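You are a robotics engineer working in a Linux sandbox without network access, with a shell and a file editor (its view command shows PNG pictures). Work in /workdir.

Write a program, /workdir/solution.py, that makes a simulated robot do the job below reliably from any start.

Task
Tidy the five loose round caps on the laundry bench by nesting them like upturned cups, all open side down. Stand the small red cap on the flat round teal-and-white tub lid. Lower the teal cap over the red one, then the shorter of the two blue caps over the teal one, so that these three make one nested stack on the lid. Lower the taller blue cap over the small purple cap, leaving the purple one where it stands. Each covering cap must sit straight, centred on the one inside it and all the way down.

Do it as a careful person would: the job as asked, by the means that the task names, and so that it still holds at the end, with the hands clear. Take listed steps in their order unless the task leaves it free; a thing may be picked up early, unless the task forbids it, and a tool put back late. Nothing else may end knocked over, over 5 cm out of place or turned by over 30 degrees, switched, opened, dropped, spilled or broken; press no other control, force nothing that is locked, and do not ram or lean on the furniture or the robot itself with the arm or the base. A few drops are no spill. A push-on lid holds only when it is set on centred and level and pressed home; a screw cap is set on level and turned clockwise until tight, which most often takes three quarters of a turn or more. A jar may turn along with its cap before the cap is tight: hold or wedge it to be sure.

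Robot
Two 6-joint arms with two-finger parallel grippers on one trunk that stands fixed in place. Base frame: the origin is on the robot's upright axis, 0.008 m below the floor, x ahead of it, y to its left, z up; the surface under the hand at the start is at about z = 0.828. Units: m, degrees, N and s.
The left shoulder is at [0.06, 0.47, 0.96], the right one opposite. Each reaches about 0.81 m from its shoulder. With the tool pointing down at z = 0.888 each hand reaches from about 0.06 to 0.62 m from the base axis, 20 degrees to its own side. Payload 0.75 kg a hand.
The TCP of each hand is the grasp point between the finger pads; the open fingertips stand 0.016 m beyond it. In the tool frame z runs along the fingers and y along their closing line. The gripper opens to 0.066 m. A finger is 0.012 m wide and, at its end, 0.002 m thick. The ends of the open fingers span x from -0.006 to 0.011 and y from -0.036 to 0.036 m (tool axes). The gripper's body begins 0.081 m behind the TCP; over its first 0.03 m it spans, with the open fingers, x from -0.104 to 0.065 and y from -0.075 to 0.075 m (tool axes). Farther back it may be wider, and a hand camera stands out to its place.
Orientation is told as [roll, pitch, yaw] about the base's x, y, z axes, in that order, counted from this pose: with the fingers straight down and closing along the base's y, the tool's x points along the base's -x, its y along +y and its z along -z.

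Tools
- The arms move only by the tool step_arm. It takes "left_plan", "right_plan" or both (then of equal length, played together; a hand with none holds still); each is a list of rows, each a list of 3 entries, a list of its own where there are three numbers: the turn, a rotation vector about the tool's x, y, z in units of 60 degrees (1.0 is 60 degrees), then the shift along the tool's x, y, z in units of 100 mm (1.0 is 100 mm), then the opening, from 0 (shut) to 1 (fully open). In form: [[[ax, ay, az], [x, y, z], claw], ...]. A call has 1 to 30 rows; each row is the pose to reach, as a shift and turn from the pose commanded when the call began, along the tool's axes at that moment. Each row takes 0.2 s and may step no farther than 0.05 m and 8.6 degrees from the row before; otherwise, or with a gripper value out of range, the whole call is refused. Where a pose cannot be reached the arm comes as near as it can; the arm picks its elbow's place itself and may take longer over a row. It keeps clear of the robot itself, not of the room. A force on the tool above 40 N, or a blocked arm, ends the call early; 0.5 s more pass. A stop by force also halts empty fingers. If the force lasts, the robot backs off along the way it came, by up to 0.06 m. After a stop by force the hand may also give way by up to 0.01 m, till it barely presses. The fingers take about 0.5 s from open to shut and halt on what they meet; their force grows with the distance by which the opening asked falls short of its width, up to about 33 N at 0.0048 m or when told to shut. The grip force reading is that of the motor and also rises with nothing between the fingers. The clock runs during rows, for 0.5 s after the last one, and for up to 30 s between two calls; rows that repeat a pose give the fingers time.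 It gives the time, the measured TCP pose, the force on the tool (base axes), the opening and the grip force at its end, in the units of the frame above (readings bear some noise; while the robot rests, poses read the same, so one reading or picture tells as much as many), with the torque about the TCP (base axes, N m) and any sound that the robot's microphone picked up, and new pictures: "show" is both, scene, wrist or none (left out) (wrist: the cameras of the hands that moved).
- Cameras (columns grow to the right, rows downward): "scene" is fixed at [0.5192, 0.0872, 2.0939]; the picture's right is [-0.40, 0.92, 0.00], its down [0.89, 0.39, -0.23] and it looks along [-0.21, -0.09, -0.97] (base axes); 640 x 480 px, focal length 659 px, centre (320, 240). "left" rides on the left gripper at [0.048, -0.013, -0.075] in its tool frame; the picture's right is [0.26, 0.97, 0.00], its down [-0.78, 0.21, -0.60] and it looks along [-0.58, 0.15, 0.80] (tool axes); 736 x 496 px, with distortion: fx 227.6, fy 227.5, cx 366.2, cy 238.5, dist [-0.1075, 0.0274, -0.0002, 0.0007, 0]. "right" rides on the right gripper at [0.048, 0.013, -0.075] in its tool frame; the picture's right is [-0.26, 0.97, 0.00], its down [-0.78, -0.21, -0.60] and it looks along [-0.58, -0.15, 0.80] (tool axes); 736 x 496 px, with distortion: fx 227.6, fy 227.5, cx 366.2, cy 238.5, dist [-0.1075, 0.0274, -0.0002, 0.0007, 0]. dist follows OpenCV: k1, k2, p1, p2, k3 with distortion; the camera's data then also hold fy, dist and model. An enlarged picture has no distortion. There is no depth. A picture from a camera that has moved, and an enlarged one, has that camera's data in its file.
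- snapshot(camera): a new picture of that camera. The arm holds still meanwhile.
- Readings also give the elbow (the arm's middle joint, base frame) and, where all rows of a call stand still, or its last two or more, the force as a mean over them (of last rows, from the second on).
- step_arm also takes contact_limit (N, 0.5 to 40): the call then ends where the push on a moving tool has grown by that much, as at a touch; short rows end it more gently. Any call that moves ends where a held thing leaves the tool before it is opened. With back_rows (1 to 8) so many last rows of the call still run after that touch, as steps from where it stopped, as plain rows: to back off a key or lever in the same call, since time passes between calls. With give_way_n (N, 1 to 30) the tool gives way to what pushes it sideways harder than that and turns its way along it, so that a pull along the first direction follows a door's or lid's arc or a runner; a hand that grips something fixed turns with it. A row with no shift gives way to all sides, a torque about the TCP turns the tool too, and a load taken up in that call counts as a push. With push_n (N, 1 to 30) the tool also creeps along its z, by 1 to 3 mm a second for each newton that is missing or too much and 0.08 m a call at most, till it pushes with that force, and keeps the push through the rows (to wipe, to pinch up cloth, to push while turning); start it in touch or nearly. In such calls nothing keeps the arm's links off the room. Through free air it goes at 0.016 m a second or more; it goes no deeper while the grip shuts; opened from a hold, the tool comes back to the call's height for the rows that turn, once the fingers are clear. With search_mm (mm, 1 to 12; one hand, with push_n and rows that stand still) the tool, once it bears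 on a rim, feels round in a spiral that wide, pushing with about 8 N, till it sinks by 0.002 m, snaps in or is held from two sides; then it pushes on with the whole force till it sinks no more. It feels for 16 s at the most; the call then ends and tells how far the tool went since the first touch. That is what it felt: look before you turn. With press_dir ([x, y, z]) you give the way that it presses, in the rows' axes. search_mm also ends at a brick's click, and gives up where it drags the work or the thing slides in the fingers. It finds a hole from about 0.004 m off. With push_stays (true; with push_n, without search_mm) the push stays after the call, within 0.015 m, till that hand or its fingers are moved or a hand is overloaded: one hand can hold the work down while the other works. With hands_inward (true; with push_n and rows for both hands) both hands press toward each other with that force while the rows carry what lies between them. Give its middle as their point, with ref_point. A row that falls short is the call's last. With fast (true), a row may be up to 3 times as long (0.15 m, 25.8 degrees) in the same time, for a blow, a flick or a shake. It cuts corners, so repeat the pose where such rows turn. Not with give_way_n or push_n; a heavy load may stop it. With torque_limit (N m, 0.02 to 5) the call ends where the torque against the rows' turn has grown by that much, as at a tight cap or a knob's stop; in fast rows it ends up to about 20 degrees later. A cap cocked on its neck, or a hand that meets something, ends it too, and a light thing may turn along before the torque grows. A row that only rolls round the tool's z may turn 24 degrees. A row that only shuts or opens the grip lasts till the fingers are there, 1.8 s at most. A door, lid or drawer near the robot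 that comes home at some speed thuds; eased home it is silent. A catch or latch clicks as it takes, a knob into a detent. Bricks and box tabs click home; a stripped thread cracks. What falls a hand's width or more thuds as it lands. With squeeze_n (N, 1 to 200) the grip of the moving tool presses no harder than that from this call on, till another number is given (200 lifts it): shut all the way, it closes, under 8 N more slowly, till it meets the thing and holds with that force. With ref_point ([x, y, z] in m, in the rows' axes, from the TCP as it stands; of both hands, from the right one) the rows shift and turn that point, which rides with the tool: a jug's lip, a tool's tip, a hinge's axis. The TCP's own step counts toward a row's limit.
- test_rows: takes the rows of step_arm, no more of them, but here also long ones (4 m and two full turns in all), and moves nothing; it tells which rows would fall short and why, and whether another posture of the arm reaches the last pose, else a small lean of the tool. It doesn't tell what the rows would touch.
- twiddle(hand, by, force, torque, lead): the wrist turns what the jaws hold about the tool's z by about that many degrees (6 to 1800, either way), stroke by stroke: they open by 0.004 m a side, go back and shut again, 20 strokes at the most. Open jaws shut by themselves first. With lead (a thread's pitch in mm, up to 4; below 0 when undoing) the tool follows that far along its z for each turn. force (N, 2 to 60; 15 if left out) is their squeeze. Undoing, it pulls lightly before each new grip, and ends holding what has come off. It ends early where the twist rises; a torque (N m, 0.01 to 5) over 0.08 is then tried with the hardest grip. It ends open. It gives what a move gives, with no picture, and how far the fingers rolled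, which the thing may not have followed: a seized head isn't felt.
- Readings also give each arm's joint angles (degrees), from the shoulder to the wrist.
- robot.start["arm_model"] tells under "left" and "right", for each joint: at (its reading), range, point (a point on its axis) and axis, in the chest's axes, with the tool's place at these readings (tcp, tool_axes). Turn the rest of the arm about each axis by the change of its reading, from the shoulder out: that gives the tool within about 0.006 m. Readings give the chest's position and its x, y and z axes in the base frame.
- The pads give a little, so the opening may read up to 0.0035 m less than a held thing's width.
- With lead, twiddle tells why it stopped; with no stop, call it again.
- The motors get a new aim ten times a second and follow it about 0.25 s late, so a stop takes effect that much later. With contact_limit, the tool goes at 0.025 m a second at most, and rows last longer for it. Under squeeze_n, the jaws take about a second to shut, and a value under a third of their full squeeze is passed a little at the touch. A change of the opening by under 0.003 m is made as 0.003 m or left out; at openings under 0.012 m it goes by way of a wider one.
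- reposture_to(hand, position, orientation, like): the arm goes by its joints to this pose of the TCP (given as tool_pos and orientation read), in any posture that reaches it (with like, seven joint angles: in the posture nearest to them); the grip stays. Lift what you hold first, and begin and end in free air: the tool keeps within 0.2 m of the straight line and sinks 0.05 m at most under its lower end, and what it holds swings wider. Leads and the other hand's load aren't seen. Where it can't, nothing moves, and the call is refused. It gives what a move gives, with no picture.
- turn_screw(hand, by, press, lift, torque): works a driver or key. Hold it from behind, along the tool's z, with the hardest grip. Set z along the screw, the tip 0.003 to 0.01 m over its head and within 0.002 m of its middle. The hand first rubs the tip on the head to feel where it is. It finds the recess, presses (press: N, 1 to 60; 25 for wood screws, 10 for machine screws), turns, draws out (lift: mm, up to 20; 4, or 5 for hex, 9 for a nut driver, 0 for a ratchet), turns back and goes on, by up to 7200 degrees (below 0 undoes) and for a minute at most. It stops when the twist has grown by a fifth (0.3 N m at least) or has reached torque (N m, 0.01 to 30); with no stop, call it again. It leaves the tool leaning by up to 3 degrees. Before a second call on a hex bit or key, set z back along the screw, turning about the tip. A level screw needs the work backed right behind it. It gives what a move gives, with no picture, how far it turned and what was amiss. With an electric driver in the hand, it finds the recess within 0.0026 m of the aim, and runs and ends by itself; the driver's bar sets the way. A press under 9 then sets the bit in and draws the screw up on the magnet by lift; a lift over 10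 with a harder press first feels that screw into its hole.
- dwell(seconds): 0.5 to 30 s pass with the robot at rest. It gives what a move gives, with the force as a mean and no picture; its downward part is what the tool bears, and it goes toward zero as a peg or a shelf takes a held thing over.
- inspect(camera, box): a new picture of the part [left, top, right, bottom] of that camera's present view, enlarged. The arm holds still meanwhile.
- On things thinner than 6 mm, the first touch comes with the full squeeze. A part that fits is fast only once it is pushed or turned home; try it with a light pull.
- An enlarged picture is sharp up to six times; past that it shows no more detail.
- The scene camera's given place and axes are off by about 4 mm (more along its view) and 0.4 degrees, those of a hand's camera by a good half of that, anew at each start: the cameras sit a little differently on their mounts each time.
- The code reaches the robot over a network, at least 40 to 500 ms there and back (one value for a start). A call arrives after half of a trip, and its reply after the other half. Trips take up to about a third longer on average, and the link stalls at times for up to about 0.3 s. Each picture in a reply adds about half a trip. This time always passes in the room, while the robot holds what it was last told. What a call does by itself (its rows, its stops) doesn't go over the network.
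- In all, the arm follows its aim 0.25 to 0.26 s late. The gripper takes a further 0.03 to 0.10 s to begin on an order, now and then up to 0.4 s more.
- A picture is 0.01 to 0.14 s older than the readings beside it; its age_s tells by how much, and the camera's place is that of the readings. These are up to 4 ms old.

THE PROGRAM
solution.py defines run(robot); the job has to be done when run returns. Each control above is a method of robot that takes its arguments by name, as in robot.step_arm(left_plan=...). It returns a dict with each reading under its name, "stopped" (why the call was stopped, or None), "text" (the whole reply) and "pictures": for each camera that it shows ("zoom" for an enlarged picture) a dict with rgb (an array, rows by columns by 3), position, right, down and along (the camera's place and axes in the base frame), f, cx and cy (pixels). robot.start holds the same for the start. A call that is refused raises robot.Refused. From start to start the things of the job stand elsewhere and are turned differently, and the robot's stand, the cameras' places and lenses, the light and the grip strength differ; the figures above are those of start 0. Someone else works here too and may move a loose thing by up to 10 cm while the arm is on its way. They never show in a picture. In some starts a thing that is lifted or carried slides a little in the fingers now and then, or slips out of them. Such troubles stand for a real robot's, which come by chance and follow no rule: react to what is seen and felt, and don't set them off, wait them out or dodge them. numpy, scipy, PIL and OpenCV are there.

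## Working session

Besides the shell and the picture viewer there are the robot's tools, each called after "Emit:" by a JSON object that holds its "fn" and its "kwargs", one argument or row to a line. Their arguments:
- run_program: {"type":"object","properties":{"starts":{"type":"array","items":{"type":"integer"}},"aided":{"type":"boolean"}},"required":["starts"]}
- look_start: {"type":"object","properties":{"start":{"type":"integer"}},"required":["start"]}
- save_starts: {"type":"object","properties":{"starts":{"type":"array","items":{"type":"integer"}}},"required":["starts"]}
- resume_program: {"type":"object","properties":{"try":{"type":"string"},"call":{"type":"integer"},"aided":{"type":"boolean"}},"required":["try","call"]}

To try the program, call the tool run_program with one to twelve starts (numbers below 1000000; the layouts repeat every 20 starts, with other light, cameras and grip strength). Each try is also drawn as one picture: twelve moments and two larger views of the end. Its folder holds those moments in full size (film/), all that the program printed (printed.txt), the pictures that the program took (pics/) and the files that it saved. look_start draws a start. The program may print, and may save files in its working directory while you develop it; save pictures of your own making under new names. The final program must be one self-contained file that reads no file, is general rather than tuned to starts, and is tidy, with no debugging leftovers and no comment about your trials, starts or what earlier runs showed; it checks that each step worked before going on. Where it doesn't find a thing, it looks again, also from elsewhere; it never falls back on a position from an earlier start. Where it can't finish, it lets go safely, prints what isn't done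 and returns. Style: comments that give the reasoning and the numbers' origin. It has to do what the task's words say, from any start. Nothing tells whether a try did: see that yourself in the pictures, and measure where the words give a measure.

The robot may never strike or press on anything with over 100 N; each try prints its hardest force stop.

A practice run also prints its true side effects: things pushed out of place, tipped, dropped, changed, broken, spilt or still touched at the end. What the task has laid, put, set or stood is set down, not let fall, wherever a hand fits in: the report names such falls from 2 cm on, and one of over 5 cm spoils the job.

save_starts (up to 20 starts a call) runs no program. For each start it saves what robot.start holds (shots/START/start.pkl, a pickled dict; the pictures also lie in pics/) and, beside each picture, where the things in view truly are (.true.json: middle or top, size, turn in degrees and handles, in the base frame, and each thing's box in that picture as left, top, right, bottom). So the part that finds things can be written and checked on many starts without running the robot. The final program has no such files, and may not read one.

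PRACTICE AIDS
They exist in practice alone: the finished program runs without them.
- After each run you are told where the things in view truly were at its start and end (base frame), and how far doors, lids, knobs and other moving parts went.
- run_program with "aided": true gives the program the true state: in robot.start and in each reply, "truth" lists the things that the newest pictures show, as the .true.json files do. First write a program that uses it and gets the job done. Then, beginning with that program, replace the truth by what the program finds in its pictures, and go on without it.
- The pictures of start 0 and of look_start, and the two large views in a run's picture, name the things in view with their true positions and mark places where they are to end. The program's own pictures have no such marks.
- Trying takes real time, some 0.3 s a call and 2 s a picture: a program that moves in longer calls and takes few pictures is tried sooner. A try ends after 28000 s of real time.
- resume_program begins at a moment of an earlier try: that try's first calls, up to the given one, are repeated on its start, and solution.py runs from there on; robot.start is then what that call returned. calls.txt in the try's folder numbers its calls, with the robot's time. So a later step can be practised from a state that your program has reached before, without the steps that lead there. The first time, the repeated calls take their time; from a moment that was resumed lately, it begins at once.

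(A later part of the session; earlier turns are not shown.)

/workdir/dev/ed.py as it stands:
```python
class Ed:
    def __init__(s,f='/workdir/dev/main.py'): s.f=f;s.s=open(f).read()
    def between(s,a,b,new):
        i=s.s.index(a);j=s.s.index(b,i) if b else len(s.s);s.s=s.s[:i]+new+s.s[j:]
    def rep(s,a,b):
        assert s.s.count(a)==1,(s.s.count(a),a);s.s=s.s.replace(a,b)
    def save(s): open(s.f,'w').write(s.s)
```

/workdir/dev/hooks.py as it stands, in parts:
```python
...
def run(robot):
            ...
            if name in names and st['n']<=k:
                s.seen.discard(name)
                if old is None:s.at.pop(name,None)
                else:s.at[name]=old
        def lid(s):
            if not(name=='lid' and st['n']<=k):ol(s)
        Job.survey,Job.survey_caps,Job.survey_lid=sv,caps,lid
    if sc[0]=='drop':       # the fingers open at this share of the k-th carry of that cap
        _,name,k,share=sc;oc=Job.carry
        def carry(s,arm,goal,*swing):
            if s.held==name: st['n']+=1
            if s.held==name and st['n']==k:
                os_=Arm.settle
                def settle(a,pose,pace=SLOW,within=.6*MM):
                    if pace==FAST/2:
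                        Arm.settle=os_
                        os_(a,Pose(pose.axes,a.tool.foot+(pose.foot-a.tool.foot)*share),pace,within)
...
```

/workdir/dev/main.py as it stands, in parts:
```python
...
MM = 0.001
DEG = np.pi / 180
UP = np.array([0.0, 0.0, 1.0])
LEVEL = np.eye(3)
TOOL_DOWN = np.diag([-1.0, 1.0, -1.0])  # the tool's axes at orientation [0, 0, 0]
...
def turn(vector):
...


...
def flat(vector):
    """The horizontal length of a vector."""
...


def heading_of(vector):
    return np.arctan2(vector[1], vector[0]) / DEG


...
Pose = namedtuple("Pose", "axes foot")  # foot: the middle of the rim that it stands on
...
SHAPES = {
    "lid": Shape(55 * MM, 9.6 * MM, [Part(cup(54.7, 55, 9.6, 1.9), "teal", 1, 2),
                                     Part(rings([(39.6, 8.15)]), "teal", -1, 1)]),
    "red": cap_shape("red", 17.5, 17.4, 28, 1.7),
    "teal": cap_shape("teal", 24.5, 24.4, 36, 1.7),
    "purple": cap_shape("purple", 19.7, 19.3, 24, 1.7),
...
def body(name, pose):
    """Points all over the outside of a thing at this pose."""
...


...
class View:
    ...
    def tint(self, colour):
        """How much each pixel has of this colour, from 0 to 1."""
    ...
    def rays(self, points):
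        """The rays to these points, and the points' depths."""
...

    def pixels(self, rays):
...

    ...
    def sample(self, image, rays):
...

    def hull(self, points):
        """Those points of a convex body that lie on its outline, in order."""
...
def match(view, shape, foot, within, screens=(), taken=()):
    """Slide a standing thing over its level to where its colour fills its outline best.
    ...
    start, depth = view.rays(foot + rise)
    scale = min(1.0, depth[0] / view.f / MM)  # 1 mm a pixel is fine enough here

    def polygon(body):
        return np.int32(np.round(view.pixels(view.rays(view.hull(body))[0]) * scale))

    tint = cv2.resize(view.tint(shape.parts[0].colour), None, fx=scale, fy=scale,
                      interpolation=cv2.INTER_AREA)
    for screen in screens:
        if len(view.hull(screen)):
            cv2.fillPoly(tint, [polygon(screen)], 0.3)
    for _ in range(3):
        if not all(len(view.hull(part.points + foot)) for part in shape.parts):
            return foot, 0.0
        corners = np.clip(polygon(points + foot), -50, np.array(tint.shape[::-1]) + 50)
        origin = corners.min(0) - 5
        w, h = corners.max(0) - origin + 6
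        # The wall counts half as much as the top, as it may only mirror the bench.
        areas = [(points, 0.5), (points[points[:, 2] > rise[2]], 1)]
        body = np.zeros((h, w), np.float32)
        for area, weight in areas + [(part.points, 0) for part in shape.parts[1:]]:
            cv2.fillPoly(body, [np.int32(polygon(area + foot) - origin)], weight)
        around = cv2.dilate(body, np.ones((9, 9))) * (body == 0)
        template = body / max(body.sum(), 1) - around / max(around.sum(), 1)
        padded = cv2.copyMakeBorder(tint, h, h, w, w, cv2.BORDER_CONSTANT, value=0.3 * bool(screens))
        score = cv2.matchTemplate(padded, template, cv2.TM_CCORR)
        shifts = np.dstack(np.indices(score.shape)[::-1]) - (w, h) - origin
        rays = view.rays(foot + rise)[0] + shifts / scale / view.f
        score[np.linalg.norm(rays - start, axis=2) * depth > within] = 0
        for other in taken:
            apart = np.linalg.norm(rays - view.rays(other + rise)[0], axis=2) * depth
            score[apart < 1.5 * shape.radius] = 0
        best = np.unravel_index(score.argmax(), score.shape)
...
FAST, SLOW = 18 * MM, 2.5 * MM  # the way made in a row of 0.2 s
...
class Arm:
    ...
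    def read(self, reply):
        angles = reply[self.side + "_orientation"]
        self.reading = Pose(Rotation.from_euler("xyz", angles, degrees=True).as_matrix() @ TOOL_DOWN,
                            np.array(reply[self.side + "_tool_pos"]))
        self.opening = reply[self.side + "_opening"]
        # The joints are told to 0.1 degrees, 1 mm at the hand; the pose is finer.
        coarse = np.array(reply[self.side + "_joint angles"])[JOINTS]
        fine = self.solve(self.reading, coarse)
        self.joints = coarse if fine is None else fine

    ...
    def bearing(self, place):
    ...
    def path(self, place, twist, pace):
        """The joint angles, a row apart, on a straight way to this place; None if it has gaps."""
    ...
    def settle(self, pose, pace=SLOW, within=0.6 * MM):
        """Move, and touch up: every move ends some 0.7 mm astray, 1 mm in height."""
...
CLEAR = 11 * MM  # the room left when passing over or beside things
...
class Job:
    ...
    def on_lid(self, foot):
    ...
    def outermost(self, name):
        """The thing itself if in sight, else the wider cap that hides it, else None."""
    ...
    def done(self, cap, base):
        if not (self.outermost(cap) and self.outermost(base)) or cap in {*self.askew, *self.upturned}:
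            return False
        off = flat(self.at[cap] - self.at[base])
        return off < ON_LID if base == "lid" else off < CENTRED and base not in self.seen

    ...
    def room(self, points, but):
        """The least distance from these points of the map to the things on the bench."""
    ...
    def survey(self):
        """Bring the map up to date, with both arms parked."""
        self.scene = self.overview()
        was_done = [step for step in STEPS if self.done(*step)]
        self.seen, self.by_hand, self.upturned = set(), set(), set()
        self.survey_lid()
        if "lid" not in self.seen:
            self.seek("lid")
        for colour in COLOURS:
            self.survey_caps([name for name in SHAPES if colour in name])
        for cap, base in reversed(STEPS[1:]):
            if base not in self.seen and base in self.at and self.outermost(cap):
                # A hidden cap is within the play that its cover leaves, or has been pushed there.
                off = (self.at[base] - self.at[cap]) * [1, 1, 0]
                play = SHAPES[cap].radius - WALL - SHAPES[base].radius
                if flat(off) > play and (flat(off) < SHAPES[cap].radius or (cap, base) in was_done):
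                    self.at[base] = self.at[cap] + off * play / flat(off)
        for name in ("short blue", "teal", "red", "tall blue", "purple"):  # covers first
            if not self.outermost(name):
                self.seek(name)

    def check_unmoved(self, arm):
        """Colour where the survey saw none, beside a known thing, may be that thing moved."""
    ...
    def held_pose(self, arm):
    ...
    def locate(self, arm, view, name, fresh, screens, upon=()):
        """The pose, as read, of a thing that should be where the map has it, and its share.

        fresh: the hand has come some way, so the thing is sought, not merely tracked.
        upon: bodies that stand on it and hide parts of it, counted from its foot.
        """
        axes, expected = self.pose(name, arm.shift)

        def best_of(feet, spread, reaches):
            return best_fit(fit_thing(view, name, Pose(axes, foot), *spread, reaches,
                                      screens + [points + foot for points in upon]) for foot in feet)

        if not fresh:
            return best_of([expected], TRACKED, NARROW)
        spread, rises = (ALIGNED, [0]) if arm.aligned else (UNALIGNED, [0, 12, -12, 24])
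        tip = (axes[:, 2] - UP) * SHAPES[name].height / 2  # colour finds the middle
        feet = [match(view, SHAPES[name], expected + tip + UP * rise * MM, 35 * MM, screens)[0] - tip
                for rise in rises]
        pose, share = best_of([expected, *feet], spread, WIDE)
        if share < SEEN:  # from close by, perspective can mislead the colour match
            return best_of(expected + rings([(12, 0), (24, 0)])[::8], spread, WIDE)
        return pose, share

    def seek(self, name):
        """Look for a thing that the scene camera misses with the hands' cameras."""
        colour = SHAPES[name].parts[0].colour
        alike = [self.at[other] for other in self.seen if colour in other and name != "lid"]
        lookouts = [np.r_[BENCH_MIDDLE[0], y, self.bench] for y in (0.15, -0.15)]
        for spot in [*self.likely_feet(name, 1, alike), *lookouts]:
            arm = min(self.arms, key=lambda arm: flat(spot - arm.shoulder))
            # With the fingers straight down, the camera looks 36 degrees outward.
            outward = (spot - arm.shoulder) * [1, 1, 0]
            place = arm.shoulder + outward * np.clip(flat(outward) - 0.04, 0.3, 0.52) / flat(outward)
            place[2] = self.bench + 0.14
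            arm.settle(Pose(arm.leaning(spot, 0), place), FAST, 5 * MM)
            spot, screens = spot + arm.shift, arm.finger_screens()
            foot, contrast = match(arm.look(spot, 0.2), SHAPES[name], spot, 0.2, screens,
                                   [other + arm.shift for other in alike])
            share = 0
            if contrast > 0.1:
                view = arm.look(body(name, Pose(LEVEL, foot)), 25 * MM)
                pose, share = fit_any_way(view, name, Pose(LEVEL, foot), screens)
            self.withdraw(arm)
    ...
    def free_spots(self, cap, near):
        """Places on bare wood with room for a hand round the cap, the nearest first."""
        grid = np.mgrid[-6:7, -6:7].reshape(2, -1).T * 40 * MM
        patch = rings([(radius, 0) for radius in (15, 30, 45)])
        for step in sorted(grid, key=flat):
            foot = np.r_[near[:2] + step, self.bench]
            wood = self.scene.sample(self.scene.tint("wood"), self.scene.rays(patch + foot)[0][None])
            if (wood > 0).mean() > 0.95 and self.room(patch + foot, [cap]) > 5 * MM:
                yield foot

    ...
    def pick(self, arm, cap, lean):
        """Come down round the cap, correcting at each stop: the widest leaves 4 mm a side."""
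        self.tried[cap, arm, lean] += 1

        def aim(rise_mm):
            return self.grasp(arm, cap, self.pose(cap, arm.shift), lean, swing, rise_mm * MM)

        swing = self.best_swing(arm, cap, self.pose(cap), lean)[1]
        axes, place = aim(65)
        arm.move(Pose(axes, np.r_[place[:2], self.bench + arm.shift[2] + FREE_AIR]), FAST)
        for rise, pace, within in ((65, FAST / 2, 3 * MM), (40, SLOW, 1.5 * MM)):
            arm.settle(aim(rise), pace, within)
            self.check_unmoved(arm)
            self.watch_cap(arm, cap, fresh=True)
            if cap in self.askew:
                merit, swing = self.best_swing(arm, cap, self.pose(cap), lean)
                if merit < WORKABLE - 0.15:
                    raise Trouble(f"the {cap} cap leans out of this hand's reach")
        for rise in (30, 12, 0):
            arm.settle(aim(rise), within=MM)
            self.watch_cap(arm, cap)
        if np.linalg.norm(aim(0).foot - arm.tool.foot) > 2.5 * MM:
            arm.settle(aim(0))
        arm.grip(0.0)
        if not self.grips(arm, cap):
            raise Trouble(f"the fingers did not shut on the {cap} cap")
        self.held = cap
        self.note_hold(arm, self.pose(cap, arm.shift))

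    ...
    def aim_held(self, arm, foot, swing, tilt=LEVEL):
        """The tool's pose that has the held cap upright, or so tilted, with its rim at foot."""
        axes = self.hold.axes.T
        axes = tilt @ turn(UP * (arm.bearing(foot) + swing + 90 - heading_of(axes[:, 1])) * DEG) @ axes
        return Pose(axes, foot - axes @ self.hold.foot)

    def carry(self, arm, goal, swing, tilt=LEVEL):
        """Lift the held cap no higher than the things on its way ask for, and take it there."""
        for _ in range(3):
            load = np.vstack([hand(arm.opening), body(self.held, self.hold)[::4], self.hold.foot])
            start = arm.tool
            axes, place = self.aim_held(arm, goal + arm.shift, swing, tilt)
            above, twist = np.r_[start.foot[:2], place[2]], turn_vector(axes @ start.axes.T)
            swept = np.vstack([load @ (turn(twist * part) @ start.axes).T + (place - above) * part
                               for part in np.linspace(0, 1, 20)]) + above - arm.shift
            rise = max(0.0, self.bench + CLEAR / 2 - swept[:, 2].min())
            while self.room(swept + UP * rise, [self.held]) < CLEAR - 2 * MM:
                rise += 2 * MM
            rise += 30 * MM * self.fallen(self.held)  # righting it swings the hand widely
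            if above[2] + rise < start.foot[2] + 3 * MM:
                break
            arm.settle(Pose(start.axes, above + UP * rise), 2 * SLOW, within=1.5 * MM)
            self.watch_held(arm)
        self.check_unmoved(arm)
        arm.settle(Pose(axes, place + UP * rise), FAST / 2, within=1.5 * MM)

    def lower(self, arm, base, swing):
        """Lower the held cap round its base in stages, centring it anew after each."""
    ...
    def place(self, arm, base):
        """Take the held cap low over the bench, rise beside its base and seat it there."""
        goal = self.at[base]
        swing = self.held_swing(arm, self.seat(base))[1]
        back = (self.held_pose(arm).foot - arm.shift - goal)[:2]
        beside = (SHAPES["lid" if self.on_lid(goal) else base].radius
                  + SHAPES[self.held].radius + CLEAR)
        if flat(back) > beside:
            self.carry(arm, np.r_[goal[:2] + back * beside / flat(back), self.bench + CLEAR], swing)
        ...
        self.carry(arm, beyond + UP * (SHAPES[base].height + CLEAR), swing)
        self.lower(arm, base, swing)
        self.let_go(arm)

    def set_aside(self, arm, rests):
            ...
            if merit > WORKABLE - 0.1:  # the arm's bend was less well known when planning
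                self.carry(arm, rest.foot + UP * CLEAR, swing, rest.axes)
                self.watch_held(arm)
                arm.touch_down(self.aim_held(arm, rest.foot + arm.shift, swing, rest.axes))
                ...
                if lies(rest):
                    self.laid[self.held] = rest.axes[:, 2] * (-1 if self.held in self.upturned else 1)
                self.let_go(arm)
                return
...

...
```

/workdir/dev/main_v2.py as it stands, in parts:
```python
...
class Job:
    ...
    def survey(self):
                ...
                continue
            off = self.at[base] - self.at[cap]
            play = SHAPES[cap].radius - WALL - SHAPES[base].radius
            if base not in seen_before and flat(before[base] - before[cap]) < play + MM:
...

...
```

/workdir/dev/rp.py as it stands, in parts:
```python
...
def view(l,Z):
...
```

```bash
cd /workdir && python - <<'E'
import sys;sys.path.insert(0,'dev')
from ed import Ed
e=Ed()
e.rep('''    for screen in screens:
        if len(view.hull(screen)):
            cv2.fillPoly(tint, [polygon(screen)], 0.3)
''','''    unknown = 0.3 if screens else 0.0  # the tint granted to what is out of a hand's sight
    for screen in screens:
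        if len(view.hull(screen)):
            cv2.fillPoly(tint, [polygon(screen)], unknown)
''')
e.rep('''cv2.BORDER_CONSTANT, value=0.3 * bool(screens))''','''cv2.BORDER_CONSTANT, value=unknown)''')
e.rep('''        angles = reply[self.side + "_orientation"]
        self.reading = Pose(Rotation.from_euler("xyz", angles, degrees=True).as_matrix() @ TOOL_DOWN,
                            np.array(reply[self.side + "_tool_pos"]))
''','''        turned = Rotation.from_euler("xyz", reply[self.side + "_orientation"], degrees=True)
        place = np.array(reply[self.side + "_tool_pos"])
        self.reading = Pose(turned.as_matrix() @ TOOL_DOWN, place)
''')
e.rep('''        if not (self.outermost(cap) and self.outermost(base)) or cap in {*self.askew, *self.upturned}:
            return False
''','''        straight = cap not in self.askew and cap not in self.upturned
        if not (straight and self.outermost(cap) and self.outermost(base)):
            return False
''')
e.rep('''                                      screens + [points + foot for points in upon]) for foot in feet)
''','''                                      screens + [points + foot for points in upon])
                            for foot in feet)
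''')
e.rep('''        feet = [match(view, SHAPES[name], expected + tip + UP * rise * MM, 35 * MM, screens)[0] - tip
                for rise in rises]
''','''        guesses = [expected + tip + UP * rise * MM for rise in rises]
        feet = [match(view, SHAPES[name], guess, 35 * MM, screens)[0] - tip for guess in guesses]
''')
e.rep('''            outward = (spot - arm.shoulder) * [1, 1, 0]
            place = arm.shoulder + outward * np.clip(flat(outward) - 0.04, 0.3, 0.52) / flat(outward)
            place[2] = self.bench + 0.14
''','''            reach = np.clip(flat(spot - arm.shoulder) - 0.04, 0.3, 0.52)
            place = arm.shoulder + level_unit(spot - arm.shoulder) * reach
            place[2] = self.bench + 0.14
''')
e.rep('''def heading_of(vector):''','''def level_unit(vector):
    """The horizontal direction of a vector."""
    return vector * [1, 1, 0] / flat(vector)


def heading_of(vector):''')
e.rep('''            wood = self.scene.sample(self.scene.tint("wood"), self.scene.rays(patch + foot)[0][None])
            if (wood > 0).mean() > 0.95 and self.room(patch + foot, [cap]) > 5 * MM:
''','''            rays = self.scene.rays(patch + foot)[0]
            wood = self.scene.sample(self.scene.tint("wood"), rays[None]) > 0
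            if wood.mean() > 0.95 and self.room(patch + foot, [cap]) > 5 * MM:
''')
e.rep('''        axes = self.hold.axes.T
        axes = tilt @ turn(UP * (arm.bearing(foot) + swing + 90 - heading_of(axes[:, 1])) * DEG) @ axes
''','''        upright = self.hold.axes.T
        spin = arm.bearing(foot) + swing + 90 - heading_of(upright[:, 1])
        axes = tilt @ turn(UP * spin * DEG) @ upright
''')
e.rep('''                    self.laid[self.held] = rest.axes[:, 2] * (-1 if self.held in self.upturned else 1)
''','''                    way = -1 if self.held in self.upturned else 1
                    self.laid[self.held] = way * rest.axes[:, 2]
''')
e.rep('''    def carry(self, arm, goal, swing, tilt=LEVEL):
        """Lift the held cap no higher than the things on its way ask for, and take it there."""
''','''    def lift(self, arm, goal, swing, tilt=LEVEL):
        """Lift the held cap for the way to this goal; gives the tool's pose at that way's end.

        It goes no higher than the things on the way ask for: a cap that slips out from
        low down stays on its rim.
        """
''')
e.rep('''        self.check_unmoved(arm)
        arm.settle(Pose(axes, place + UP * rise), FAST / 2, within=1.5 * MM)
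''','''        return Pose(axes, place + UP * rise)
''')
e.between('''        back = (self.held_pose(arm).foot - arm.shift - goal)[:2]''','''        self.lower(arm, base, swing)''','''        back = self.held_pose(arm).foot - arm.shift - goal
        beside = (SHAPES["lid" if self.on_lid(goal) else base].radius
                  + SHAPES[self.held].radius + CLEAR)
        # From a little beyond the base, the camera sees more of it under the held cap.
        beyond = goal + level_unit(goal - arm.shoulder) * 6 * MM
        stops = [beyond + UP * (SHAPES[base].height + CLEAR)]
        if flat(back) > beside:
            stops.insert(0, np.r_[goal[:2], self.bench + CLEAR] + level_unit(back) * beside)
        for stop in stops:
            end = self.lift(arm, stop, swing)
            self.check_unmoved(arm)
            arm.settle(end, FAST / 2, within=1.5 * MM)
''')
e.rep('''                self.carry(arm, rest.foot + UP * CLEAR, swing, rest.axes)
''','''                end = self.lift(arm, rest.foot + UP * CLEAR, swing, rest.axes)
                arm.settle(end, FAST / 2, within=1.5 * MM)
''')
e.rep('''                off = (self.at[base] - self.at[cap]) * [1, 1, 0]
''','''                off = self.at[base] - self.at[cap]
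''')
e.rep('''self.at[cap] + off * play / flat(off)''','''self.at[cap] + level_unit(off) * play''')
# a local name that shadowed the function body()
e.rep('''    def polygon(body):
        return np.int32(np.round(view.pixels(view.rays(view.hull(body))[0]) * scale))''','''    def polygon(solid):
        return np.int32(np.round(view.pixels(view.rays(view.hull(solid))[0]) * scale))''')
e.rep('''        body = np.zeros((h, w), np.float32)
''','''        inside = np.zeros((h, w), np.float32)
''')
e.rep('''            cv2.fillPoly(body, [np.int32(polygon(area + foot) - origin)], weight)
        around = cv2.dilate(body, np.ones((9, 9))) * (body == 0)
        template = body / max(body.sum(), 1) - around / max(around.sum(), 1)
''','''            cv2.fillPoly(inside, [np.int32(polygon(area + foot) - origin)], weight)
        around = cv2.dilate(inside, np.ones((9, 9))) * (inside == 0)
        template = inside / max(inside.sum(), 1) - around / max(around.sum(), 1)
''')
e.save()
E
sed -i 's/Job\.carry/Job.lift/g' dev/hooks.py; grep -n "carry" dev/*.py | head; awk 'length>100{print FILENAME":"NR": "$0}' dev/main.py; cat dev/main.py dev/tail.py > solution.py; python -c "import solution"; cp dev/main.py dev/main_v5.py
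```

```text
dev/hooks.py:22:    if sc[0]=='drop':       # the fingers open at this share of the k-th carry of that cap
dev/hooks.py:24:        def carry(s,arm,goal,*swing):
dev/hooks.py:36:        Job.lift=carry
dev/main_v1.py:800:    def carry(self, arm, goal, swing):
dev/main_v1.py:849:            self.carry(arm, beside + arm.shift + UP * CLEAR, swing)
dev/main_v1.py:851:        self.carry(arm, self.at[base] + arm.shift + UP * (SHAPES[base].height + CLEAR), swing)
dev/main_v2.py:874:    def carry(self, arm, goal, swing):
dev/main_v2.py:923:            self.carry(arm, self.at[base] + back * short / flat(back) + UP * CLEAR, swing)
dev/main_v2.py:924:        self.carry(arm, self.at[base] + UP * (SHAPES[base].height + CLEAR), swing)
dev/main_v2.py:934:                self.carry(arm, foot + UP * CLEAR, swing)
```

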